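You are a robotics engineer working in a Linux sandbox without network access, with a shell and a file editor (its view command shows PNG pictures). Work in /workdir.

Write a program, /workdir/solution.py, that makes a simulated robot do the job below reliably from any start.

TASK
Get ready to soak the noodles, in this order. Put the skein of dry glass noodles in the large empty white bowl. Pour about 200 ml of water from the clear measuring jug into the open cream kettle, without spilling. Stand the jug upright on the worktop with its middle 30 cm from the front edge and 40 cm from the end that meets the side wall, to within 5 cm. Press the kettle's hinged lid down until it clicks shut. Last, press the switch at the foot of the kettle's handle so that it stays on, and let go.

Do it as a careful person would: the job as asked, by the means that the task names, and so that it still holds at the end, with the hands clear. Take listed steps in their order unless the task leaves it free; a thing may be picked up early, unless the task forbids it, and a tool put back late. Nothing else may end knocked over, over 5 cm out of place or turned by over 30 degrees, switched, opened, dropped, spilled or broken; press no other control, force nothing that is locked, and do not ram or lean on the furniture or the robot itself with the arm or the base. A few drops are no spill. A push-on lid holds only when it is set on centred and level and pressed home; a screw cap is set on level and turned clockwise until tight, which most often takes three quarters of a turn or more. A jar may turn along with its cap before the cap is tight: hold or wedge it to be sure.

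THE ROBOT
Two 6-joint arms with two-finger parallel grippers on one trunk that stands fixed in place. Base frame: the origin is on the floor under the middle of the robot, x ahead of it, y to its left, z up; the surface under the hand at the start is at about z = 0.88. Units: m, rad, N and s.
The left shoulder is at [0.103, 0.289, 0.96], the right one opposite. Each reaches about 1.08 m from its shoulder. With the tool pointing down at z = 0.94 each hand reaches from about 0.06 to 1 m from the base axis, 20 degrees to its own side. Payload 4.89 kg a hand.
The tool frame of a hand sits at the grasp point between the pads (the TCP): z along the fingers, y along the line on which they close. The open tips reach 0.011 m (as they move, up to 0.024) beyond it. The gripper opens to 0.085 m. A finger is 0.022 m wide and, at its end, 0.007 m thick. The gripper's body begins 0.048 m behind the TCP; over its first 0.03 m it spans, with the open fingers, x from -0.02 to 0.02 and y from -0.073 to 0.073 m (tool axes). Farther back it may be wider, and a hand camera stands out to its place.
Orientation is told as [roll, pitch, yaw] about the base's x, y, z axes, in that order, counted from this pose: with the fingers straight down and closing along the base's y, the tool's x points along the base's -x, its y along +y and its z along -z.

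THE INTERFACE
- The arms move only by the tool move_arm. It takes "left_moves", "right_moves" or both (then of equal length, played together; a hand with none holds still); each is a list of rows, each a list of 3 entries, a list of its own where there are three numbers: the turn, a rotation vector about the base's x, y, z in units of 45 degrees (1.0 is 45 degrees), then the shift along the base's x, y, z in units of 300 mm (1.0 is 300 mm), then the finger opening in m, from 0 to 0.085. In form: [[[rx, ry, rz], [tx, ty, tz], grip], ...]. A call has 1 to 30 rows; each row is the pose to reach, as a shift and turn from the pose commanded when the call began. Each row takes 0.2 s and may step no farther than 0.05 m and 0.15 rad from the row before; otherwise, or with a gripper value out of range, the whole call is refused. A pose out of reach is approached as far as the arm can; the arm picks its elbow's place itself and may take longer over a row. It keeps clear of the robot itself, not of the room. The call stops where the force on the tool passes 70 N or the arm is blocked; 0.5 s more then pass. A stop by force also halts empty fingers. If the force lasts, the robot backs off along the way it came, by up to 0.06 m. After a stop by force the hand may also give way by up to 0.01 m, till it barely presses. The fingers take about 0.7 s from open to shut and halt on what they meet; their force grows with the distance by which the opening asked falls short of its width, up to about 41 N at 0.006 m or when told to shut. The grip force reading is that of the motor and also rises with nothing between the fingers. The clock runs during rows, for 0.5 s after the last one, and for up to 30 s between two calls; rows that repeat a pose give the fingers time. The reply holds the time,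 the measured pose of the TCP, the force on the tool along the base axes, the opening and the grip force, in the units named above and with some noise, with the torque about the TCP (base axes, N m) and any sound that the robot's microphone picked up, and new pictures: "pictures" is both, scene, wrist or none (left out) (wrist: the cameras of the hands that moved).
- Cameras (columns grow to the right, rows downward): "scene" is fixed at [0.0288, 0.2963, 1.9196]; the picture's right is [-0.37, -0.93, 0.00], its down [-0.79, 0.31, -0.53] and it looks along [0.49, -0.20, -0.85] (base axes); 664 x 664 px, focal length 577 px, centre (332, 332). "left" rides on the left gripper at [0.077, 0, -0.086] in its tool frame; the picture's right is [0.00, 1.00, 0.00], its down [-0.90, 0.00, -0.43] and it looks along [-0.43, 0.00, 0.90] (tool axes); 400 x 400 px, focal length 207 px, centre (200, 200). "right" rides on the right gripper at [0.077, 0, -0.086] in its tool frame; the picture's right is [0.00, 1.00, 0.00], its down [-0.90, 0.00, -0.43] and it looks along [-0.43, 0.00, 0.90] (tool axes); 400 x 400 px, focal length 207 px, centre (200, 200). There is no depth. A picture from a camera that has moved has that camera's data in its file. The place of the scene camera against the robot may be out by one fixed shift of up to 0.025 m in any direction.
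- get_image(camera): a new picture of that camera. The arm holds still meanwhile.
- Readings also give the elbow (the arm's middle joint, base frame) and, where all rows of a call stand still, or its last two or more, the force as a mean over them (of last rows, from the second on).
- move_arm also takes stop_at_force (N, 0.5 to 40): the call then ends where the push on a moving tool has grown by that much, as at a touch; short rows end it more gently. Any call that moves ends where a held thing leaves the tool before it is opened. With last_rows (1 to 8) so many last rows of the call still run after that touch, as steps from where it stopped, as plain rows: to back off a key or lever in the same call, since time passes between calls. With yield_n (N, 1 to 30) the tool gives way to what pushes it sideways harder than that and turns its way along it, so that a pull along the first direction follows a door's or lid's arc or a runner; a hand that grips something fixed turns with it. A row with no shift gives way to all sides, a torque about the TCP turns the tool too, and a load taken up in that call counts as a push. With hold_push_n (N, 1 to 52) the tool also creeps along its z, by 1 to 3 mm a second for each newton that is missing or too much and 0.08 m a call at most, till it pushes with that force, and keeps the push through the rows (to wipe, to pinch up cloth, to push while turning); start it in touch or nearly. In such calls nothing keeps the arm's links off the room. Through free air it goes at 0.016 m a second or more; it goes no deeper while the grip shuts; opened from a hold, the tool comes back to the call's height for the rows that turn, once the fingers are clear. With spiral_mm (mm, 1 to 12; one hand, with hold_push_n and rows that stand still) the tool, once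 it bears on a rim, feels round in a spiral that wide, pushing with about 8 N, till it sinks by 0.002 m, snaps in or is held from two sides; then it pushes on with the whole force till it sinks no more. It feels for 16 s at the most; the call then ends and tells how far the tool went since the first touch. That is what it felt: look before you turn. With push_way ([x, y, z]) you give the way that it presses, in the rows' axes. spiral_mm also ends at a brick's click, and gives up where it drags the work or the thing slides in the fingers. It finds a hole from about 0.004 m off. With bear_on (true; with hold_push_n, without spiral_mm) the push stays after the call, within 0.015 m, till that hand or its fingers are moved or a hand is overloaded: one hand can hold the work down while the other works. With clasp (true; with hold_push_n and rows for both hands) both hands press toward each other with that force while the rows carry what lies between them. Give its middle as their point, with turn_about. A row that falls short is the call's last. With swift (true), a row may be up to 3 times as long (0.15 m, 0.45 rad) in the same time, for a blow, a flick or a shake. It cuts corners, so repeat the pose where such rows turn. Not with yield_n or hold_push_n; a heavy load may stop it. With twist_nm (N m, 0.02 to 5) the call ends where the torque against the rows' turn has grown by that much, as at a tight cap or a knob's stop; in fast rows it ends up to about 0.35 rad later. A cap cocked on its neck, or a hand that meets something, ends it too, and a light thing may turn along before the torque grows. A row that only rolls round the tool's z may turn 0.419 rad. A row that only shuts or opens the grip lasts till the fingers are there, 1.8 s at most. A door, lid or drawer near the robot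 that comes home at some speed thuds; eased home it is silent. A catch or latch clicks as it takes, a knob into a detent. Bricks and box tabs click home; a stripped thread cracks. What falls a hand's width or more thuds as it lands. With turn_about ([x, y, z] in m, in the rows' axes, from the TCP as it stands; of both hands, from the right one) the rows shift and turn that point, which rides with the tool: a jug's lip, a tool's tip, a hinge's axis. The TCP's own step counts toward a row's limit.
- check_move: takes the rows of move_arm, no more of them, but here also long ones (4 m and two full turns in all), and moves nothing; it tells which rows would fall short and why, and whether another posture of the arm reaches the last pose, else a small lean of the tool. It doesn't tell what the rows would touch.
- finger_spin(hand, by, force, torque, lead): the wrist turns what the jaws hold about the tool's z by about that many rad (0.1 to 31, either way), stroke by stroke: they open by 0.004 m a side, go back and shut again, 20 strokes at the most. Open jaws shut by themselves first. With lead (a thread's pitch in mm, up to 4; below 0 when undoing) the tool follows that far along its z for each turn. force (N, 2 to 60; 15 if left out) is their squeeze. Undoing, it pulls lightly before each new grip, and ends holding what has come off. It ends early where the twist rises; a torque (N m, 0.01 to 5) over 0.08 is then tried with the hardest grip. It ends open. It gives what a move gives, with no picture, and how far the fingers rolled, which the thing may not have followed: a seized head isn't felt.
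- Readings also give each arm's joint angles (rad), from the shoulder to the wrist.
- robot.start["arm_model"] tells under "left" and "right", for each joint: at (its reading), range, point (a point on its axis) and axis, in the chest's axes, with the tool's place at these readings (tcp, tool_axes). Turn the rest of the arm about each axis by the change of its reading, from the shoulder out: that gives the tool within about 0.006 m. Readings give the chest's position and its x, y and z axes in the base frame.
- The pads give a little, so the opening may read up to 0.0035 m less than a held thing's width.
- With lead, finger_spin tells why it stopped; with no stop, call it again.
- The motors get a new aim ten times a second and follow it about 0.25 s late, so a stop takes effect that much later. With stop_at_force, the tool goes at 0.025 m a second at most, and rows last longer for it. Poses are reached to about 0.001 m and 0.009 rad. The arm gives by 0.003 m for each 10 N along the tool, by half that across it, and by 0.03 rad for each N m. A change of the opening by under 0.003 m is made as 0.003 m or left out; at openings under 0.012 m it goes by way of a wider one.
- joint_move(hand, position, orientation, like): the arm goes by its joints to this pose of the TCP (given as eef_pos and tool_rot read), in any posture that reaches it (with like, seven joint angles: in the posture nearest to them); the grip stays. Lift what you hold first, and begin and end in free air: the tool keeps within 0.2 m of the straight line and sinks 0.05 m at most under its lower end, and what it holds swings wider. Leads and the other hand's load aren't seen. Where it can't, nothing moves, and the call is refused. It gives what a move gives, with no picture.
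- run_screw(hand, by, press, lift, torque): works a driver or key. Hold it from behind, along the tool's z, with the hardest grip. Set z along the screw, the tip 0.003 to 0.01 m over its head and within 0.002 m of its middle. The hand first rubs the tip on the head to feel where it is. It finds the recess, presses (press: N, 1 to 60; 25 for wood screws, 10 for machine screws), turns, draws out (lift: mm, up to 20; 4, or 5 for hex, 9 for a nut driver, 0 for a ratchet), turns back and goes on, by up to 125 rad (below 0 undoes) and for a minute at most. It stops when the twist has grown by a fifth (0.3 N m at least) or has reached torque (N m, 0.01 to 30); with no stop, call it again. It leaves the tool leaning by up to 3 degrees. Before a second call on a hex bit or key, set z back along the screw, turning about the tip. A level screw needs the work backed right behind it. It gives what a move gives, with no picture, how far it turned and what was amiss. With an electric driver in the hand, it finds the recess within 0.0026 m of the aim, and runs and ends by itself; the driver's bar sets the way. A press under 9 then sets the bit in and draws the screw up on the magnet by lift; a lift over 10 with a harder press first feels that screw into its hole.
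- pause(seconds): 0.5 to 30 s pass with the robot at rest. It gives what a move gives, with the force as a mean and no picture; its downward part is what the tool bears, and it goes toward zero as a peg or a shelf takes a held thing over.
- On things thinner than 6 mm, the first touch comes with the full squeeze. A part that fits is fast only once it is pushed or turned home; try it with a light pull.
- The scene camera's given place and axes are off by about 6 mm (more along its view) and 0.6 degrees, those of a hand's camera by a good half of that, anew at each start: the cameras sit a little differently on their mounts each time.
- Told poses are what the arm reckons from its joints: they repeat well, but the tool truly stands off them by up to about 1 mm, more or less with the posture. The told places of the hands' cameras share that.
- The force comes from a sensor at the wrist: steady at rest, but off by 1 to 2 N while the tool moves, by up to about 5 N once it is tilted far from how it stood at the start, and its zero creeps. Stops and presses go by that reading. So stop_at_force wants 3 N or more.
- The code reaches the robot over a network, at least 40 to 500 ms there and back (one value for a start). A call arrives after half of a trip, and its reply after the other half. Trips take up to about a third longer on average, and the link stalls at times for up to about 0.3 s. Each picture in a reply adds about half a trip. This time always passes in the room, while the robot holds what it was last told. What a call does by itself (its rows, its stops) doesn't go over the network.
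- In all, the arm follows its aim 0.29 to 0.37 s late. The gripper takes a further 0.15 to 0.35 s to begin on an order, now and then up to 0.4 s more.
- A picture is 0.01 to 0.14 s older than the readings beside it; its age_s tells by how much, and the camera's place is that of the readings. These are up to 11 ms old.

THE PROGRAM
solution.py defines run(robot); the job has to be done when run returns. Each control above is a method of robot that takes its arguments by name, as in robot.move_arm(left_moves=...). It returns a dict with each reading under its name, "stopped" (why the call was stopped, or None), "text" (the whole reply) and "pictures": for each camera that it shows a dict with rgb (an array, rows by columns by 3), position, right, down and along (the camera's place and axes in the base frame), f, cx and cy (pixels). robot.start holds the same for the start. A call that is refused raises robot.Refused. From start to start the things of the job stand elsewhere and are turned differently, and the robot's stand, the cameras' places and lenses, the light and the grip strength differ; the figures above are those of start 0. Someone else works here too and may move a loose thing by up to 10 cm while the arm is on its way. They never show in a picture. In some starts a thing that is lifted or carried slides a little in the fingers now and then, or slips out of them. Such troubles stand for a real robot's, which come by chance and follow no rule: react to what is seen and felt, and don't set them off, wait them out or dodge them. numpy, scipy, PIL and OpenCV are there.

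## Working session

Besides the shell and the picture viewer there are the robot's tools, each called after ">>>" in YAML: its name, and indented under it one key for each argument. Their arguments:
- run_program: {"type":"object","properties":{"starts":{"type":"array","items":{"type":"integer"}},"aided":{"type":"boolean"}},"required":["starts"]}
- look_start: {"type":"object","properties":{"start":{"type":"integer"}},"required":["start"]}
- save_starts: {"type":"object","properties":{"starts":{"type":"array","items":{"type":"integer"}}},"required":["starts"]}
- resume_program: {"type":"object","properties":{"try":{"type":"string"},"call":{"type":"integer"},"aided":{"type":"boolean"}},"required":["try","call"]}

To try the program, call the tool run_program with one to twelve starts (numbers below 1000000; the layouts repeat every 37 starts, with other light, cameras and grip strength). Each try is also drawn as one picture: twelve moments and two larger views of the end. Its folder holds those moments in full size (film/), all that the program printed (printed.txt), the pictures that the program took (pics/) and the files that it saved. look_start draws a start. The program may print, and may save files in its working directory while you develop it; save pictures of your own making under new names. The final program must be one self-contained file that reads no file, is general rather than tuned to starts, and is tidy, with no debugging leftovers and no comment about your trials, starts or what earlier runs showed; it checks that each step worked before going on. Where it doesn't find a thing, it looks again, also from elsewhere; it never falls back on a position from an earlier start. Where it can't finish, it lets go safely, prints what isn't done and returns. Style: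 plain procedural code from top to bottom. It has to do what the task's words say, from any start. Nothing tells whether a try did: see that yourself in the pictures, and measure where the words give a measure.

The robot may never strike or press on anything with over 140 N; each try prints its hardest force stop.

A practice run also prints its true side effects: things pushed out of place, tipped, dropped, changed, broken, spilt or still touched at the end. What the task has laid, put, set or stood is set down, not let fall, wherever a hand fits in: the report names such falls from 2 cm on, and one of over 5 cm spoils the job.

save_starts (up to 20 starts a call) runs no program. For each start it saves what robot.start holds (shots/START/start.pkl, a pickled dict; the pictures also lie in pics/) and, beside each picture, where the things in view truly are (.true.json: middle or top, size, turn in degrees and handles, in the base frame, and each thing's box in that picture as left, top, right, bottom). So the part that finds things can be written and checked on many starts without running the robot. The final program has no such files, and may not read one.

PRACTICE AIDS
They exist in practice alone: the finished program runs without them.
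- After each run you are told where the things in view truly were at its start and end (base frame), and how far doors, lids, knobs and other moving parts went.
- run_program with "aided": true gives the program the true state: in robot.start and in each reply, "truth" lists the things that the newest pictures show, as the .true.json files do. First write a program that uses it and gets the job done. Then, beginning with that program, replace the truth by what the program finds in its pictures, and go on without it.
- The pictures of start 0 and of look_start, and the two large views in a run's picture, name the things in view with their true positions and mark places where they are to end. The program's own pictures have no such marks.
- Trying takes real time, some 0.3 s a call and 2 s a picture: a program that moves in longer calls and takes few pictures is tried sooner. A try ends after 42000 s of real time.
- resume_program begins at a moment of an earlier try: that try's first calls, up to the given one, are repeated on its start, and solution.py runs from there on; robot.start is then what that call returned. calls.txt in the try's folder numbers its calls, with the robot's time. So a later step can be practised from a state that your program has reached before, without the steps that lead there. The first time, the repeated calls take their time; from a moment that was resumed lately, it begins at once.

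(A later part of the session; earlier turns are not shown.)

```bash
cd /workdir && cat solution.py | sed -n 1,420p
```

```text
"""Get ready to soak the noodles.

Skein into the bowl, 200 ml from the jug into the kettle, jug to its place, lid shut, kettle on.
Lengths are in metres and angles in degrees; places are in the base frame.
"""
import cv2
import numpy as np
from scipy.spatial.transform import Rotation

# The job
POUR_ML = 200.0
GOAL_FROM_FRONT, GOAL_FROM_WALL = 0.30, 0.40

# The things (heights are above the worktop)
TOP = 0.88
BOWL_RADIUS, BOWL_FOOT, BOWL_HEIGHT = 0.0945, 0.035, 0.085
# Jug frame: origin under its axis, x toward the handle, z up.
JUG_FOOT, JUG_RIM, JUG_HEIGHT = 0.050, 0.0595, 0.145
JUG_FLOOR, WATER_RADIUS, JUG_TAPER = 0.003, 0.0483, 0.069
JUG_BAR = 0.094
JUG_LIP = np.array([-0.072, 0.0, 0.141])
# The left hand takes the jug from the front while its handle points this way.
HANDLE_WAY = 108.0
# Water (ml) that stays in the jug when the hand tilts it so far.
KEEPS_ML = [9, 17, 26, 36, 47, 58, 70, 81, 92, 118, 182, 257, 341, 410, 600, 780]
KEEPS_TILT = [80, 79, 78, 77, 76, 75, 74, 73, 72, 70, 66, 62, 58, 55, 45, 33]
# Kettle frame: origin under its axis, x toward the handle, z up.
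KETTLE_RIM = 0.212
LID_HINGE = np.array([0.0617, 0.0, 0.215])
LID_OPEN = 82.0
SWITCH_BEARING, SWITCH_RADIUS, SWITCH_HEIGHT = -60.0, 0.114, 0.042

# The robot
UP = np.array([0.0, 0.0, 1.0])
TOOL_DOWN = np.diag([-1.0, 1.0, -1.0])
CAMERA_IN_TOOL, CAMERA_TILT = np.array([0.077, 0.0, -0.086]), 25.46
# Half of the open hand's outline as its camera sees it: pad, finger link and palm (tool frame).
HAND_OUTLINE = [
    [(0.0101, 0.0500, 0.0094), (0.0101, 0.0420, 0.0094), (-0.0096, 0.0424, 0.0098),
     (-0.0098, 0.0424, -0.0080), (-0.0099, 0.0424, -0.0263)],
    [(0.0198, 0.0300, -0.0486), (0.0206, 0.0200, -0.0603)],
    [(0.0110, 0.0149, -0.0486), (0.0110, 0.0080, -0.0486), (0.0072, 0.0, -0.0486)],
    [(0.0060, 0.0177, -0.0488), (0.0017, 0.0226, -0.0486), (-0.0051, 0.0270, -0.0475)]]
FINGERTIP = 0.024
# The skein is brittle, so the fingers only shut a little under its width: openings, and forces in N.
SKEIN_GRIPS = (0.053, 0.052, 0.051, 0.050)
FIRM_GRIP, NO_GRIP = 2.0, 0.5
EMPTY_OPENING = 0.005
SHOULDER_HEIGHT, ARM_LENGTH, ARM_OFFSET, WRIST_LINK, HAND_LENGTH = 0.96, 0.817, 0.133, 0.100, 0.242
WRIST_TURN, WRIST_FOLD, WRIST_NEAREST = 168.0, 64.0, 0.225
# Balls (x, y, z, radius in the tool frame) that hold the hand, its camera and its wrist.
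HAND_BALLS = np.array([
    (0, 0.042, -0.005, 0.013), (0, -0.042, -0.005, 0.013), (0, 0.052, -0.035, 0.019),
    (0, -0.052, -0.035, 0.019), (0, 0.050, -0.065, 0.024), (0, -0.050, -0.065, 0.024),
    (0, 0, -0.095, 0.045), (0, 0, -0.135, 0.045), (0, 0, -0.185, 0.045), (0, 0, -0.242, 0.06),
    (-0.04, 0, -0.11, 0.028), (0.08, 0, -0.092, 0.028), (0.05, 0, -0.11, 0.02)])


class NotDone(Exception):
    """A step of the job can't be finished."""


class Slipped(Exception):
    """The held thing has left the fingers."""


# ---------------------------------------------------------------- geometry

def turn(axis, angle):
    return Rotation.from_rotvec(np.asarray(axis, float) * np.radians(angle)).as_matrix()


def along(bearing):
    """Level unit vector with this bearing."""
    return np.array([np.cos(np.radians(bearing)), np.sin(np.radians(bearing)), 0.0])


def bearing_of(vector):
    return np.degrees(np.arctan2(vector[1], vector[0]))


def wrap(angle):
    return (angle + 180.0) % 360.0 - 180.0


def at(place, height=0.0):
    """The point at this height above a place on the worktop."""
    return np.array([place[0], place[1], TOP + height])


def apart(a, b):
    return float(np.hypot(a[0] - b[0], a[1] - b[1]))


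def aim(bearing, pitch=90.0):
    """Tool axes for fingers that point along a bearing, pitched down (90 is straight down)."""
    return turn(UP, bearing) @ turn([0, 1, 0], pitch - 90.0) @ TOOL_DOWN


def heading_of(axes):
    return bearing_of(axes[:, 1]) - 90.0


def arm_base(bot, hand):
    return np.array(bot["robot"].start["arm_model"][hand]["point"][0]) + UP * SHOULDER_HEIGHT


def arm_bearing(bot, hand, point, axes):
    """Bearing of the upright plane in which the arm lies at this tool pose."""
    wrist = point - HAND_LENGTH * axes[:, 2] - arm_base(bot, hand)
    offset = np.degrees(np.arcsin(min(1.0, ARM_OFFSET / np.hypot(wrist[0], wrist[1]))))
    return bearing_of(wrist) + (offset if hand == "left" else -offset)


def posture(bot, hand, point, axes):
    """Spare reach, the forearm's end and the last joint's angle at this tool pose."""
    across = along(arm_bearing(bot, hand, point, axes) + 90.0)
    link = np.cross(axes[:, 2], across)
    link /= np.linalg.norm(link)
    side = 1.0 if hand == "left" else -1.0
    forearm_end = point - HAND_LENGTH * axes[:, 2] - WRIST_LINK * link + side * ARM_OFFSET * across
    spare = ARM_LENGTH - np.linalg.norm(forearm_end - arm_base(bot, hand))
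    return spare, forearm_end, np.degrees(np.arctan2(-axes[:, 1] @ link, -axes[:, 0] @ link))


# ---------------------------------------------------------------- motion

def pose(bot, hand):
    reply = bot["reply"]
    axes = Rotation.from_euler("xyz", reply[hand + "_tool_rot"]).as_matrix() @ TOOL_DOWN
    return np.array(reply[hand + "_eef_pos"]), axes


def opening(bot, hand):
    return bot["reply"][hand + "_grip_width"]


def grip_force(bot, hand):
    return bot["reply"][hand + "_finger_force"]


def follow(bot, hand, poses, **options):
    """Play tool poses, one a row. Tells whether they all ran."""
    for first in range(0, len(poses), 30):
        here, axes = pose(bot, hand)
        rows = [[(Rotation.from_matrix(a @ axes.T).as_rotvec() / (np.pi / 4)).tolist(),
                 ((p - here) / 0.3).tolist(), bot["grip"][hand]] for p, a in poses[first:first + 30]]
        bot["reply"] = bot["robot"].move_arm(**{hand + "_moves": rows}, pictures="none", **options)
        bot["heard"] += str(bot["reply"].get("heard") or "")
        if bot["held"] and not still_held(bot, hand):
            bot["held"] = None
            raise Slipped()
        if bot["reply"]["stopped"]:
            return False
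    return True


def move(bot, hand, point, axes=None, step=0.035, swing=6.0, gentle=False, **options):
    """Go straight to a pose, turning the way that the wrist allows. Tells whether it got there."""
    here, now = pose(bot, hand)
    point = np.asarray(point, float)
    axes = now if axes is None else axes
    ends = [arm_bearing(bot, hand, p, a) for p, a in ((here, now), (point, axes))]
    spin = (ends[1] + wrap(heading_of(axes) - ends[1])) - (ends[0] + wrap(heading_of(now) - ends[0]))
    tip = Rotation.from_matrix(turn(UP, -spin) @ axes @ now.T).as_rotvec(degrees=True)
    rows = max(1.0, np.linalg.norm(point - here) / step, np.hypot(spin, np.linalg.norm(tip)) / swing)
    count = int(np.ceil(rows * (1.6 if gentle else 1.0)))
    shares = np.arange(1, count + 1) / count
    if gentle:
        shares = (1 - np.cos(np.pi * shares)) / 2
    poses = [(here + s * (point - here), turn(UP, s * spin) @ turn(tip, s) @ now) for s in shares]
    return follow(bot, hand, poses, **options) and np.linalg.norm(pose(bot, hand)[0] - point) < 0.008


def go(bot, hand, point, axes=None, **options):
    """A move through free air, which has to arrive."""
    if not (move(bot, hand, point, axes, **options) or move(bot, hand, point, axes, **options)):
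        raise NotDone("the %s hand can't get to %s" % (hand, np.round(point, 3)))


def shift(bot, hand, by, **options):
    return move(bot, hand, pose(bot, hand)[0] + by, **options)


def rise(bot, hand, height):
    """Go up until the tool is at least this high above the worktop, drawing in where reach is short."""
    here, axes = pose(bot, hand)
    if here[2] < TOP + height - 0.005:
        short = max(0.0, 0.03 - posture(bot, hand, at(here, height), axes)[0])
        move(bot, hand, at(here, height) + 1.3 * short * along(bearing_of(arm_base(bot, hand) - here)))


def set_grip(bot, hand, width):
    bot["grip"][hand] = float(np.clip(width, 0.0, 0.085))
    rows = [[[0, 0, 0], [0, 0, 0], bot["grip"][hand]]] * 3
    bot["reply"] = bot["robot"].move_arm(**{hand + "_moves": rows}, pictures="none")
    return opening(bot, hand)


def park(bot, hand):
    """Take a hand up and out of the other one's way, without swinging its shoulder over the worktop."""
    rise(bot, hand, 0.30)
    if hand == "left":
        go(bot, hand, [0.50, 0.34, 1.54], aim(0, 30))
    else:
        go(bot, hand, [0.50, -0.56, 1.36], aim(0))


# ---------------------------------------------------------------- pictures

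def study(picture, mount=(0.0, 0.0, 0.0, 0.0), grip=0.085):
    """A hand camera's picture with its edge maps; mount is the camera's shift and roll on its seat."""
    axes = np.column_stack([picture["right"], picture["down"], picture["along"]])
    light = np.log(picture["rgb"].astype(np.float32) + 12.0)
    smooth = cv2.GaussianBlur(light, (0, 0), 0.9)
    across, down = (cv2.Scharr(smooth, cv2.CV_32F, x, 1 - x) / 32 for x in (1, 0))
    energy = (across ** 2 + down ** 2).mean(axis=2)
    floor = 3 * np.percentile(energy[:220], 30) + 1e-5
    # Edge directions as doubled angles: both sides of a thin line agree and a jumble cancels out.
    edges = np.dstack([(across ** 2 - down ** 2).mean(axis=2), 2 * (across * down).mean(axis=2)])
    edges /= (cv2.GaussianBlur(energy, (0, 0), 2.5) + floor)[..., None]
    row, column = np.indices(energy.shape)
    aside = np.abs(column - picture["cx"]) - 900 * grip
    fingers = (row > 218 + 0.7 * np.maximum(0, aside - 25)) & (aside > -14 + 0.3 * np.clip(row - 262, 0, 50))
    return {"eye": np.array(picture["position"]) + axes @ mount[:3], "axes": axes @ turn(UP, mount[3]),
            "f": picture["f"], "centre": np.array([picture["cx"], picture["cy"]]) - 0.5,
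            "bright": smooth.mean(axis=2), "cool": smooth[..., 1:].mean(axis=2) - smooth[..., 0],
            "rough": np.minimum(np.log1p(cv2.GaussianBlur(energy, (0, 0), 1.2) / floor), 3.0),
            "seen": (~fingers & (row < 335)).astype(np.float32),
            "edges": {blur: cv2.GaussianBlur(edges, (0, 0), blur) for blur in (0.3, 1.2, 2.5)}}


def pixels(view, points):
    local = (points - view["eye"]).astype(np.float32) @ view["axes"].astype(np.float32)
    return view["f"] * local[..., :2] / np.maximum(local[..., 2:], 1e-3) + view["centre"].astype(np.float32)


def sample(image, where):
    """Values of an image at pixel places (candidates by points by 2); zero off the image."""
    where = np.clip(where, -9, 999).astype(np.float32)
    return np.concatenate([cv2.remap(image, where[i:i + 30000], None, cv2.INTER_LINEAR)
                           for i in range(0, len(where), 30000)])


def ring(radius, height, count=32, first=0.0, last=360.0, narrow=1.0):
    """Strokes (middle and a point just ahead) along a level circle or oval."""
    angles = np.radians(first + (last - first) * (np.arange(count) + 0.5) / count)[:, None] + [0.0, 0.01]
    return np.stack([radius * np.cos(angles), narrow * radius * np.sin(angles), height + 0 * angles], axis=-1)


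def line(start, end, count=8):
    """Strokes along a straight line."""
    shares = ((np.arange(count) + 0.5) / count)[:, None] + [0.0, 0.01]
    return np.asarray(start, float) + shares[..., None] * (np.asarray(end, float) - start)


def set_out(points, spots):
    """Points of a thing's own frame, for the thing standing at each of the spots (x, y, yaw)."""
    spots = np.asarray(spots, np.float32).reshape((len(spots),) + (1,) * (points.ndim - 1) + (-1,))
    cos, sin = np.cos(np.radians(spots[..., 2])), np.sin(np.radians(spots[..., 2]))
    x, y, z = np.moveaxis(points.astype(np.float32), -1, 0)
    return np.stack([spots[..., 0] + cos * x - sin * y, spots[..., 1] + sin * x + cos * y,
                     TOP + z + 0 * cos], axis=-1)


def agreement(view, strokes, blur):
    """For each candidate's strokes: the picture's edge strength along them, and the share in sight."""
    ends = pixels(view, strokes)
    way = ends[:, :, 1] - ends[:, :, 0]
    edges, seen = sample(view["edges"][blur], ends[:, :, 0]), sample(view["seen"], ends[:, :, 0])
    x, y = way[..., 0], way[..., 1]
    fit = (edges[..., 0] * (y * y - x * x) - edges[..., 1] * 2 * x * y) / (x * x + y * y + 1e-12)
    return (fit * seen).mean(axis=1), seen.mean(axis=1)


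def lattice(*ranges):
    return np.stack(np.meshgrid(*ranges, indexing="ij"), axis=-1).reshape(-1, len(ranges))


def home_in(score, guess, steps):
    """Climb score(candidates, blur) from a guess, on ever finer grids and ever sharper edges."""
    best = np.array(guess, float)
    offsets = lattice(*[np.arange(-2, 3) * step if step else [0.0] for step in steps])
    for scale, blur in ((1.0, 2.5), (0.5, 1.2), (0.25, 1.2), (0.12, 0.3), (0.05, 0.3)):
        merits = score(best + scale * offsets, blur)
        best = best + scale * offsets[np.argmax(merits)]
    return best, float(merits.max())


def find_mount(picture):
    """How the hand camera sits on its seat, from where it sees the open fingers and the palm."""
    tilt = np.radians(CAMERA_TILT)
    axes = np.array([[0, -np.cos(tilt), -np.sin(tilt)], [1, 0, 0], [0, -np.sin(tilt), np.cos(tilt)]])
    outline = np.concatenate([line(np.multiply(a, (1, side, 1)), np.multiply(b, (1, side, 1)), 6)
                              for side in (-1, 1) for run in HAND_OUTLINE for a, b in zip(run, run[1:])])
    outline = (outline - CAMERA_IN_TOOL) @ axes
    view = study(dict(picture, position=np.zeros(3), right=(1, 0, 0), down=(0, 1, 0), along=(0, 0, 1)))
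    view["seen"][:] = 1.0

    def score(mounts, blur):
        rolls = Rotation.from_rotvec(mounts[:, 3:] * UP, degrees=True).as_matrix()
        return agreement(view, np.einsum("mnsi,mij->mnsj", outline - mounts[:, None, None, :3], rolls), blur)[0]

    span = np.linspace(-0.008, 0.008, 17)
    mounts = lattice(span, span, 1.5 * span[::2], [0.0])
    mount, merit = home_in(score, mounts[np.argmax(score(mounts, 2.5))], (0.0008, 0.0008, 0.0012, 0.3))
    return mount if merit > 1.2 else np.zeros(4)


# ---------------------------------------------------------------- finding things

def facing(view, spots, aside=0.0):
    """The spots, each turned toward the camera and on by an angle."""
    to_eye = view["eye"][:2] - spots[:, :2]
    return np.column_stack([spots[:, :2], np.degrees(np.arctan2(to_eye[:, 1], to_eye[:, 0])) + aside])


def flanks(view, spots, low, high):
    """The two sides of an upright cone, given by two points (radius, height) of its wall."""
    radius = low[0] + (high[0] - low[0]) * (view["eye"][2] - TOP - low[1]) / (high[1] - low[1])
    distance = np.linalg.norm(view["eye"][:2] - spots[:, :2], axis=1) + 1e-6
    aside = np.degrees(np.arccos(np.clip(radius / distance, -1, 1)))
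    wall = line((low[0], 0, low[1]), (high[0], 0, high[1]), 10)
    return np.concatenate([set_out(wall, facing(view, spots, side * aside)) for side in (-1, 1)], axis=1)


def mirrored(*corners, count=4):
    """Strokes along a run of corners and along its mirror image across the thing's x."""
    return np.concatenate([line(np.multiply(a, (1, side, 1)), np.multiply(b, (1, side, 1)), count)
                           for side in (-1, 1) for a, b in zip(corners, corners[1:])])


def middling(view, image, points, share=0.5):
    """For each candidate, the median (or another quantile) of an image over its points."""
    where = np.clip(pixels(view, points), 0, np.array(image.shape[1::-1]) - 1)
    return np.sort(sample(image, where), axis=1)[:, int(share * points.shape[1])]


def pooled(views, judge):
    """One score over several views from judge(view, spots, blur), which gives merit and share in sight."""
    def score(spots, blur):
        merit, sight = np.sum([judge(view, spots, blur) for view in views], axis=0)
        return merit / np.maximum(sight, 0.75)
    return score


def worktop_spots(room, near, step):
    """Spots (x, y, 0) all over the worktop's free front part, or round a place where a thing was."""
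    corner = room["corner"]["place"]
    xs, ys = np.arange(0.01, 0.50, step) + corner[0], corner[1] - np.arange(0.03, 1.25, step)
    spots = lattice(xs, ys, [0.0])
    return spots if near is None else spots[np.linalg.norm(spots[:, :2] - near, axis=1) < 0.15]


def peaks(spots, merits, count):
    """The best few spots, no two of them close together."""
    merits, chosen = merits.copy(), []
    for _ in range(count):
        chosen.append(spots[np.argmax(merits)])
        merits[np.linalg.norm(spots[:, :2] - chosen[-1][:2], axis=1) < 0.03] = -np.inf
    return chosen


def best_of(fits, least):
    """Place and yaw of the best fit, if its merit is high enough."""
    spot, merit = max(fits, key=lambda fit: fit[1])
    return {"place": spot[:2], "yaw": float(wrap(spot[2]))} if merit > least else None


def find_corner(views):
    """Where the worktop's front edge meets the side wall; yaw is the way into the worktop."""
    def front(view, spots, blur):
        fit, sight = agreement(view, set_out(line((0, -0.35, 0), (0, 0.45, 0), 60), spots), blur)
        bright = [middling(view, view["bright"], set_out(line((x, -0.35, 0), (x, 0.45, 0), 20)[:, 0], spots))
                  for x in (0.015, -0.015)]
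        return fit * np.clip(bright[0] - bright[1], 0, 1), sight

    spots = lattice(np.arange(0.1, 0.6, 0.004), [0.0], np.arange(-10, 10.1, 1.0))
    score = pooled(views, front)
    edge, merit = home_in(score, spots[np.argmax(score(spots, 2.5))], (0.003, 0, 0.5))
    if merit < 0.8:
        return None

    def side(view, spots, blur):
        fit, sight = agreement(view, set_out(line((0.01, 0, 0), (0.40, 0, 0), 60), spots), blur)
        before, after = (agreement(view, set_out(line((0, y, 0), (0, y + 0.06, 0)), spots), blur)[0]
                         for y in (-0.065, 0.005))
        return fit + 0.4 * sight * (before - after), sight

    places = edge[:2] + np.arange(0.3, 1.0, 0.001)[:, None] * along(edge[2] + 90)[:2]
    spots = np.column_stack([places, np.full(len(places), edge[2])])
    return best_of(list(zip(spots, pooled(views, side)(spots, 1.2))), 0.5)


def find_bowl(views, room, near=None):
    """A round rim of the bowl's size, whiter within than the worktop round it."""
    rim = ring(BOWL_RADIUS, BOWL_HEIGHT, 40)
    within, without = (ring(BOWL_RADIUS + out, BOWL_HEIGHT, 16)[:, 0] for out in (-0.012, 0.012))

    def judge(view, spots, blur):
        fit, sight = agreement(view, set_out(rim, spots), blur)
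        inner, outer = (pixels(view, set_out(points, spots)) for points in (within, without))
        white, seen = view["bright"] + 2 * view["cool"], sample(view["seen"], inner) * sample(view["seen"], outer)
        whiter = np.clip(sample(white, inner) - sample(white, outer), -0.2, 0.2)
        return fit * np.clip(0.6 + 8 * (whiter * seen).sum(axis=1) / (seen.sum(axis=1) + 1), 0, 1), sight

    score, spots = pooled(views, judge), worktop_spots(room, near, 0.006)
    fits = [home_in(score, spot, (0.003, 0.003, 0)) for spot in peaks(spots, score(spots, 2.5), 3)]
    return best_of(fits, 1.15 if near is None else 0.55)


def find_skein(views, room, near=None):
    """An oval of strands that run round it, coloured like the smooth ground about it."""
    outlines = ring(0.0485, 0.017, 40, narrow=0.55), ring(0.029, 0.022, 24, narrow=0.28)
    strands = np.concatenate([ring(r, 0.022, 40, narrow=1 - 0.0212 / r) for r in np.linspace(0.029, 0.0485, 6)])
    slit = line((-0.022, 0, 0.02), (0.022, 0, 0.02), 10)[:, 0]
    disc = np.concatenate([ring(r, 0.02, 10)[:, 0] for r in (0.008, 0.016, 0.024)])
    beyond = ring(0.068, 0.015, 20)[:, 0]
    body = np.concatenate([ring(r, 0.024, 16, narrow=n)[:, 0] for r, n in ((0.037, 0.44), (0.044, 0.52))])
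    ground = ring(0.066, 0.015, 24, narrow=0.68)[:, 0]
```

```bash
cd /workdir && cat solution.py | sed -n 420,800p
```

```text
    ground = ring(0.066, 0.015, 24, narrow=0.68)[:, 0]

    def pale(view, spots, inner, outer):
        """1 where a patch has one colour, much the same as the ground's, down to 0 where it hasn't."""
        inner, outer = set_out(inner, spots), set_out(outer, spots)
        cool, bright = (np.sort(sample(view[key], pixels(view, inner)), axis=1) for key in ("cool", "bright"))
        middle = inner.shape[1] // 2
        odd = np.max([(cool[:, -3] - cool[:, 2]) / 0.12, (bright[:, -3] - bright[:, 4]) / 0.9,
                      np.abs(cool[:, middle] - middling(view, view["cool"], outer)) / 0.10,
                      (np.percentile(view["bright"][:220], 60) - bright[:, middle]) / 1.2], axis=0)
        return np.clip(2.5 - 2 * odd, 0, 1)

    def roughly(view, spots, _):
        inner = middling(view, view["rough"], set_out(disc, spots), 0.25)
        outer = middling(view, view["rough"], set_out(beyond, spots), 0.6)
        sight = sample(view["seen"], pixels(view, set_out(disc, spots))).mean(axis=1)
        return sight * (np.minimum(inner, 2.0) - outer) * pale(view, spots, disc, beyond), sight

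    def judge(view, spots, blur):
        (outside, sight), (inside, _) = (agreement(view, set_out(strokes, spots), blur) for strokes in outlines)
        rough = [np.minimum(sample(view["rough"], pixels(view, set_out(p, spots))), 1.5).mean(axis=1)
                 for p in (body, ground)]
        shade = [middling(view, view["bright"], set_out(p, spots)) for p in (body, slit)]
        merit = np.sqrt(np.maximum(outside, 0) * np.maximum(inside, 0))
        merit += sight * (0.5 * (rough[0] - rough[1]) + np.clip(2 * (shade[0] - shade[1]), -0.3, 0.3))
        return merit * pale(view, spots, body, ground), sight

    def strand_by_strand(spots, blur):
        return agreement(views[0], set_out(strands, spots), max(blur, 1.2))[0]

    score, spots = pooled(views, judge), worktop_spots(room, near, 0.006)
    if room.get("jug"):
        spots = spots[np.linalg.norm(spots[:, :2] - room["jug"]["place"], axis=1) > 0.07]
    fits = []
    for spot in peaks(spots, pooled(views, roughly)(spots, None), 14 if near is None else 7):
        close = spot + lattice(np.arange(-4, 5) * 0.004, np.arange(-4, 5) * 0.004, np.arange(0, 180, 12))
        spot, merit = home_in(score, close[np.argmax(score(close, 1.2))], (0.002, 0.002, 4))
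        # From near by the single strands show and bear a fit out; from very near they also tell the place best.
        distance = np.linalg.norm(views[0]["eye"] - at(spot))
        if distance < 0.34:
            finer, likeness = home_in(strand_by_strand, spot, (0.004, 0.004, 7))
            spot, merit = finer if distance < 0.26 else spot, merit + 2 * max(0.0, likeness - 0.3)
        fits.append((spot, merit))
    return best_of(fits, 1.2 if near is None else 1.0)


def water_rings(spots, levels, count=48):
    """The edge of the water in a jug at each spot, for a level of its own."""
    radii = WATER_RADIUS + JUG_TAPER * levels
    strokes = ring(1.0, 0.0, count) * radii[:, None, None, None]
    return strokes + np.column_stack([spots[:, :2], TOP + levels])[:, None, None]


def find_jug(views, room, near=None):
    """A disc of blue-green water under a clear rim; yaw is the way that the handle points."""
    level = room["level"]
    disc, beyond = ring(0.032, level, 12)[:, 0], ring(0.085, level, 16)[:, 0]
    rim = ring(JUG_RIM, JUG_HEIGHT, 40, -140, 140)
    spout = mirrored((-0.046, 0.038, JUG_HEIGHT), (-0.070, 0.006, 0.142), count=6)
    no_spout = ring(JUG_RIM, JUG_HEIGHT, 12, 160, 200)
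    handle = np.concatenate([mirrored((0.064, 0.011, 0.134), (0.088, 0.011, 0.133), count=6),
                             mirrored((0.096, 0.011, 0.125), (0.094, 0.011, 0.03), count=8),
                             line((0.100, -0.009, 0.12), (0.100, 0.009, 0.12), 4)])

    def tint(view, spots):
        inner, outer = (middling(view, view["cool"], set_out(p, spots)) for p in (disc, beyond))
        dull = middling(view, view["bright"], set_out(disc, spots)) - np.median(view["bright"][:220])
        return np.clip((inner - outer) / 0.08, 0, 1) * (dull > -0.8)

    def body(view, spots, blur):
        water, sight = agreement(view, water_rings(spots, spots[:, 3]), blur)
        glass = np.concatenate([set_out(ring(JUG_RIM, JUG_HEIGHT, 30), spots),
                                flanks(view, spots, (JUG_FOOT + 0.001, 0.01), (JUG_RIM - 0.001, 0.13))], axis=1)
        return (water + agreement(view, glass, blur)[0]) / 2 * tint(view, spots), sight

    def ends(view, spots, blur):
        (fit, sight), (pointed, _), (plain, _) = (
            agreement(view, set_out(strokes, spots), blur) for strokes in (handle, spout, no_spout))
        return fit + 0.5 * (pointed - np.maximum(plain, 0)), sight

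    def whole(view, spots, blur):
        water, sight = agreement(view, water_rings(spots, spots[:, 3]), blur)
        glass = agreement(view, set_out(rim, spots), blur)[0]
        return (water + glass + 0.5 * ends(view, spots, blur)[0]) / 2.5, sight

    spots = worktop_spots(room, near, 0.005)
    spots = np.column_stack([spots, np.full(len(spots), level)])
    score = pooled(views, body)
    fits = [home_in(score, spot, (0.002, 0.002, 0, 0.005)) for spot in peaks(spots, score(spots, 2.5), 3)]
    if not best_of(fits, 0.6):
        return None
    turns = max(fits, key=lambda fit: fit[1])[0] + lattice([0], [0], np.arange(0, 360, 2), [0])
    merits = pooled(views, ends)(turns, 1.2)
    spot = home_in(pooled(views, whole), turns[np.argmax(merits)], (0.0007, 0.0007, 1.0, 0.001))[0]
    return {"place": spot[:2], "yaw": float(wrap(spot[2]))}


def find_level(view, jug):
    """The jug's place and water level in a low side view; the edge of its floor is the reference."""
    floor = ring(WATER_RADIUS, JUG_FLOOR, 24, -55, 55)

    def glass(spots, blur):
        sides = flanks(view, spots, (JUG_FOOT + 0.001, 0.005), (JUG_FOOT + 0.006, 0.08))
        return (agreement(view, set_out(floor, facing(view, spots)), blur)[0] + agreement(view, sides, blur)[0]) / 2

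    def water(spots, blur):
        # The tint ends at the surface's far edge.
        far = facing(view, spots, 180.0)
        below, above = (middling(view, view["cool"], set_out(ring(WATER_RADIUS, rise, 9, -40, 40)[:, 0], far)
                                 + np.outer(spots[:, 3], UP)[:, None]) for rise in (-0.003, 0.005))
        return agreement(view, water_rings(spots, spots[:, 3]), blur)[0] + np.clip(5 * (below - above), -0.3, 0.3)

    def score(spots, blur):
        return (glass(spots, blur) + water(spots, blur)) / 2

    span = np.arange(-5, 6) * 0.0015
    spots = np.append(jug["place"], [0, 0]) + lattice(span, span, [0], np.arange(0.004, 0.075, 0.001))
    spot, merit = home_in(score, spots[np.argmax(score(spots, 1.2))], (0.0005, 0.0005, 0, 0.0005))
    return dict(jug, place=spot[:2], level=spot[3]) if merit > 1.0 else None


def millilitres(level):
    radii = WATER_RADIUS + JUG_TAPER * np.array([JUG_FLOOR, level])
    return 1e6 * np.pi * (radii[1] ** 3 - radii[0] ** 3) / (3 * JUG_TAPER)


def level_of(water):
    levels = np.linspace(JUG_FLOOR, JUG_HEIGHT, 30)
    return float(np.interp(water, [millilitres(level) for level in levels], levels))


def bowl_holds_skein(view, bowl):
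    """Whether the middle of the bowl shows the skein's strands rather than smooth china."""
    middle = np.concatenate([ring(radius, 0.05, 24)[:, 0] for radius in np.arange(0.006, 0.05, 0.004)])
    rough = sample(view["rough"], pixels(view, set_out(middle, [np.append(bowl["place"], 0)])))
    return np.mean(rough) > 1.45


def kettle_wall(bearing, height):
    return (0.0835 - 0.101 * height) * along(bearing) + UP * height


def find_kettle(views, room, near=None):
    """A pale tapered body on a black base; yaw is the way that the handle points."""
    feet = np.concatenate([ring(0.091, 0.002, 20, -70, 70), ring(0.0808, 0.0317, 20, -70, 70)])
    black, cream = ring(0.087, 0.016, 10, -60, 60)[:, 0], ring(0.078, 0.048, 10, -60, 60)[:, 0]
    window = [kettle_wall(*corner) for corner in ((-111, 0.050), (-111, 0.160), (-92, 0.160), (-92, 0.050))]
    paddle = mirrored((0.103, 0.012, 0.037), (0.1266, 0.012, 0.037), (0.1266, 0.0, 0.037), count=3)
    parts = np.concatenate([line(a, b) for a, b in zip(window, np.roll(window, 1, axis=0))] + [
        paddle @ turn(UP, -SWITCH_BEARING), line((0.117, 0, 0.08), (0.111, 0, 0.17)),
        line((0.140, 0, 0.08), (0.136, 0, 0.17)), mirrored((-0.045, 0.031, 0.209), (-0.074, 0.004, 0.211))])
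    trim = [line(*ends)[:, 0] for ends in (
        (kettle_wall(-96, 0.07), kettle_wall(-96, 0.15)), ((0.128, 0, 0.08), (0.125, 0, 0.15)),
        [radius * along(SWITCH_BEARING) + UP * 0.037 for radius in (0.105, 0.122)])]

    def body(view, spots, blur):
        turned = facing(view, spots)
        outline = np.concatenate([set_out(feet, turned), flanks(view, spots, (0.0795, 0.04), (0.0643, 0.19)),
                                  set_out(ring(0.0545, 0.209, 20), turned)], axis=1)
        fit, sight = agreement(view, outline, blur)
        dark, pale = (middling(view, view["bright"], set_out(p, turned)) for p in (black, cream))
        return fit * np.clip((pale - dark) / 0.7, 0, 1), sight

    def whole(view, spots, blur):
        fit, sight = body(view, spots, blur)
        pale = middling(view, view["bright"], set_out(cream, facing(view, spots)))
        dark = np.clip([pale - middling(view, view["bright"], set_out(p, spots)) for p in trim], 0, 1).mean(axis=0)
        return (fit + dark * agreement(view, set_out(parts, spots), blur)[0]) / 2, sight

    corner = room["corner"]["place"]
    spots = lattice(corner[0] + np.arange(0.1, 0.85, 0.007), corner[1] - np.arange(0.08, 1.0, 0.007), [0.0])
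    if near is not None:
        spots = spots[np.linalg.norm(spots[:, :2] - near, axis=1) < 0.15]
    fits = []
    for spot in peaks(spots, pooled(views, body)(spots, 2.5), 2):
        turns = home_in(pooled(views, body), spot, (0.003, 0.003, 0))[0] + lattice([0], [0], np.arange(0, 360, 2))
        score = pooled(views, whole)
        fits.append(home_in(score, turns[np.argmax(score(turns, 1.2))], (0.001, 0.001, 1.0)))
    return best_of(fits, 0.7)


def lamp_is_lit(view, paddle):
    """Whether a spot on the black switch outshines the worktop."""
    points = paddle + lattice(*[np.arange(-0.008, 0.0081, 0.001)] * 2, [-0.01])
    return sample(view["bright"], pixels(view, points[None])).max() > np.median(view["bright"][:220])


FINDERS = {"bowl": find_bowl, "jug": find_jug, "skein": find_skein, "kettle": find_kettle}


# ---------------------------------------------------------------- planning

def gap_to_cone(points, place, foot, rim, height, hollow=False):
    """Distance from points to an upright tapered vessel."""
    out = np.hypot(points[:, 0] - place[0], points[:, 1] - place[1])
    level = points[:, 2] - TOP
    share = ((out - foot) * (rim - foot) + level * height) / ((rim - foot) ** 2 + height ** 2)
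    share = np.clip(share, 0.0, 1.0)
    gap = np.hypot(out - foot - share * (rim - foot), level - share * height)
    inside = out < foot + share * (rim - foot)
    return gap if hollow else np.where(inside, np.where(level > height, level - height, -gap), gap)


def wall_gap(room, points):
    return (at(room["corner"]["place"]) - points) @ along(room["corner"]["yaw"] + 90.0)


def room_to_spare(bot, hand, room, point, axes, at_work=None):
    """The least margin at a pose to the arm's limits, the wall, and the jug and bowl unless at work there."""
    spare, forearm_end, wrist = posture(bot, hand, point, axes)
    balls, radii = point + HAND_BALLS[:, :3] @ axes.T, HAND_BALLS[:, 3]
    gaps = [wall_gap(room, balls),
            gap_to_cone(balls, room["bowl"]["place"], BOWL_FOOT, BOWL_RADIUS, BOWL_HEIGHT, at_work == "bowl")]
    if at_work != "jug":
        jug = room["jug"]
        gaps += [gap_to_cone(balls, at(jug["place"]) + out * along(jug["yaw"]), foot, rim, JUG_HEIGHT)
                 for out, foot, rim in ((0.0, JUG_FOOT, JUG_RIM), (0.085, 0.018, 0.018), (-0.045, 0.005, 0.028))]
    return min((np.min(gaps, axis=0) - radii)[2 if at_work == "bowl" else 0:].min(), spare / 2,
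               wall_gap(room, forearm_end) - 0.07, (WRIST_TURN - abs(wrist)) / 500,
               apart(point - HAND_LENGTH * axes[:, 2], arm_base(bot, hand)) - WRIST_NEAREST)


def leaning(bot, hand, place, lean):
    """The turn that draws the wrist back toward its shoulder, so that the tool reaches farther."""
    return turn(along(bearing_of(at(place) - arm_base(bot, hand)) - 90.0), lean)


def overhead(bot, hand, place, pitch=90.0):
    """A pose from which the hand's camera looks down on a place."""
    for lean in (0, 10, 20, 30):
        tip = leaning(bot, hand, place, lean)
        point, axes = at(place, 0.07) + tip @ [0.03, 0.0, 0.23], tip @ aim(0, pitch)
        if posture(bot, hand, point, axes)[0] > 0.02:
            break
    return point, axes


def plan_pick(bot, hand, room):
    """Pose for taking the skein across its width, and the way back from it; leans only to make room."""
    plans = []
    for flip, lean, tilt in lattice((0, 180), (0, -12, 12, -24, 24), (0, -8, 8, -16, 16)):
        # A sideways tilt lowers one finger and holds the skein askew, so it is the last resort.
        point = at(room["skein"]["place"], 0.024 + 0.0004 * abs(tilt))
        axes = aim(room["skein"]["yaw"] + flip, 90 + lean) @ turn([1, 0, 0], tilt)
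        spare = min(room_to_spare(bot, hand, room, point - back * axes[:, 2], axes) for back in (0, 0.05, 0.1, 0.19))
        cost = 0.0003 * abs(lean) + 0.002 * abs(tilt) + 0.00002 * abs(posture(bot, hand, point, axes)[2])
        plans.append((min(spare, 0.025) + 3 * min(spare, 0.006) - cost, point, axes))
    _, point, axes = max(plans, key=lambda plan: plan[0])
    return point, axes, -axes[:, 2]


def plan_drop(bot, hand, room):
    """Pose for laying the held skein in the bowl, and the way back from it."""
    point = at(room["bowl"]["place"], 0.045)
    plans = []
    for lean, spin in lattice((0, 12, 24), np.arange(-180, 180, 15)):
        axes = leaning(bot, hand, point, lean) @ turn(UP, spin) @ bot["taken with"]
        spare = min(room_to_spare(bot, hand, room, point + UP * lift, axes, "bowl") for lift in (0.005, 0.16))
        wrist = posture(bot, hand, point, axes)[2]
        plans.append((min(spare, 0.012) - 0.0003 * lean - 0.00002 * abs(wrist), axes))
    return point, max(plans, key=lambda plan: plan[0])[1], UP


def goal_place(room):
    """Where the jug's axis is to stand; the handle draws the jug's middle a little its way."""
    corner = room["corner"]
    middle = at(corner["place"]) + GOAL_FROM_FRONT * along(corner["yaw"]) - GOAL_FROM_WALL * along(corner["yaw"] + 90)
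    return (middle - 0.007 * along(HANDLE_WAY))[:2]


def slide_path(jug, spot, spin, flip):
    """Places, yaws and tool poses of a jug that is slid by the top of its handle, first aside and then round."""
    count = int(max(abs(spin) / 2.2, apart(spot, jug["place"]) / 0.004, 6))
    path = []
    for share in np.arange(count + 1) / count:
        aside, around = (1 - np.cos(np.pi * np.clip([share / 0.7, (share - 0.2) / 0.8], 0, 1))) / 2
        place, yaw = jug["place"] + aside * (spot - jug["place"]), jug["yaw"] + around * spin
        path.append((place, yaw, at(place, 0.115) + 0.092 * along(yaw), aim(yaw + flip)))
    return path


def plan_slide(bot, room, spot):
    """The roomiest way to slide the jug to a spot with its handle to the left: spin and the hand's flip."""
    jug, bowl = room["jug"], room["bowl"]["place"]
    short = wrap(HANDLE_WAY - jug["yaw"])
    plans = []
    for spin, flip in lattice((short, short - np.copysign(360, short)), (0, 180)):
        spare = min(min(room_to_spare(bot, "left", room, point, axes, "jug"), apart(point, bowl) - 0.11)
                    for _, _, point, axes in slide_path(jug, spot, spin, flip))
        plans.append((min(spare, 0.02) - 0.00004 * (abs(spin) + flip / 3), spin, flip))
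    return max(plans)[1:]


def holding(origin, axes):
    """Tool pose that holds the jug at this pose, by its handle and from the side."""
    grip_axes = aim(-90, 30)
    return origin + axes @ ([JUG_BAR, 0, 0.085] - 0.011 * grip_axes[:, 2]), axes @ grip_axes


def side_view(jug):
    """Tool pose with the camera low in front of the jug."""
    axes = aim(jug["yaw"] - 90, 40)
    camera = at(jug["place"], 0.10) - 0.215 * along(jug["yaw"] - 90) + 0.02 * along(jug["yaw"])
    return camera - axes @ CAMERA_IN_TOOL, axes


def side_room(bot, room, jug):
    """The margin for coming at the jug from the side, which needs it near its goal and turned the right way."""
    point, axes = holding(at(jug["place"]), turn(UP, jug["yaw"]))
    poses = side_view(jug), (point, axes), (point - 0.07 * axes[:, 2] + 0.012 * along(jug["yaw"]), axes)
    spare = min(room_to_spare(bot, "left", room, *one, "jug") for one in poses)
    fold = abs(wrap(heading_of(axes) - arm_bearing(bot, "left", *poses[-1])))
    ahead, left = jug["place"] - goal_place(room)
    return min(spare, (WRIST_FOLD - fold) / 300, (20 - abs(wrap(jug["yaw"] - HANDLE_WAY))) / 500,
               jug["place"][0] - 0.50, 0.04 - ahead, 0.09 - abs(left + 0.03),
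               apart(jug["place"], room["bowl"]["place"]) - 0.15)


def staging_spot(bot, room):
    """A free spot beside the jug's goal, where the hand can take it from the side."""
    goal = goal_place(room)

    def merit(spot):
        spare = side_room(bot, room, {"place": spot, "yaw": HANDLE_WAY})
        return (min(spare, 0.035) - 0.2 * max(0, 0.075 - apart(spot, goal)) - 0.02 * apart(spot, room["jug"]["place"])
                - 0.3 * max(0, 0.24 - apart(spot, room["bowl"]["place"])))

    return max(goal + lattice(np.arange(-0.12, 0.011, 0.01), np.arange(-0.10, 0.031, 0.01)), key=merit)


def pouring(place, heading, tilt):
    """Tool pose with the tilted jug's lip just over the mouth of a kettle at this place."""
    axes = turn(UP, heading + 180) @ turn([0, 1, 0], -tilt)
    height = np.interp(tilt, [0, 30, 40, 50, 60, 70, 80], [0.16, 0.095, 0.075, 0.058, 0.044, 0.033, 0.027])
    lip = at(place, KETTLE_RIM + height) - 0.015 * along(heading)
    return holding(lip - axes @ JUG_LIP, axes)


# ---------------------------------------------------------------- looking

def look(bot, hand):
    reply = bot["robot"].get_image(camera=hand)
    return study(reply["pictures"][hand], bot["mount"][hand], opening(bot, hand))


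def still_held(bot, hand):
    """Whether the thing is still in the hand. The skein gives, so it is told by force or else by its strands."""
    if bot["held"] == "jug":
        return opening(bot, hand) > EMPTY_OPENING
    if grip_force(bot, hand) > NO_GRIP:
        return True
    point, axes = pose(bot, hand)
    between = point + lattice(np.linspace(-0.015, 0.025, 9), (-0.018, -0.013, 0.013, 0.018), [-0.004]) @ axes.T
    view = look(bot, hand)
    return middling(view, view["rough"], between[None], 0.1)[0] > 1.5


def search(bot, hand, room, name, near=None):
    """Look for a thing from one lookout after another, beginning where it was last seen."""
    corner = room["corner"]["place"]
    lookouts = list(corner + lattice((0.15, 0.30), (-0.22, -0.45, -0.70, -0.95)))
    if near is not None:
        lookouts = [near] + sorted(lookouts, key=lambda place: apart(place, near))
    rise(bot, hand, 0.30)
    # The second round looks only just under the camera, where a fainter likeness will do.
    for place, within in [(place, None) for place in lookouts] + [(place, place) for place in lookouts]:
        point, axes = overhead(bot, hand, place, 55 if name == "kettle" else 90)
        if posture(bot, hand, point, axes)[0] > 0 and wall_gap(room, point) > 0.15:
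            move(bot, hand, point, axes)
            found = FINDERS[name]([look(bot, hand)], room, within)
            if found:
                room[name] = found
                return
    raise NotDone("the %s can't be found" % name)


def close_in(bot, hand, room, name, plan, gaps):
    """Near the pose of plan() by stages, finding the thing anew at each; gives that pose, corrected."""
    for _ in range(5):
        point, axes, back = plan()
        go(bot, hand, point + gaps[0] * back, axes, step=0.025)
```

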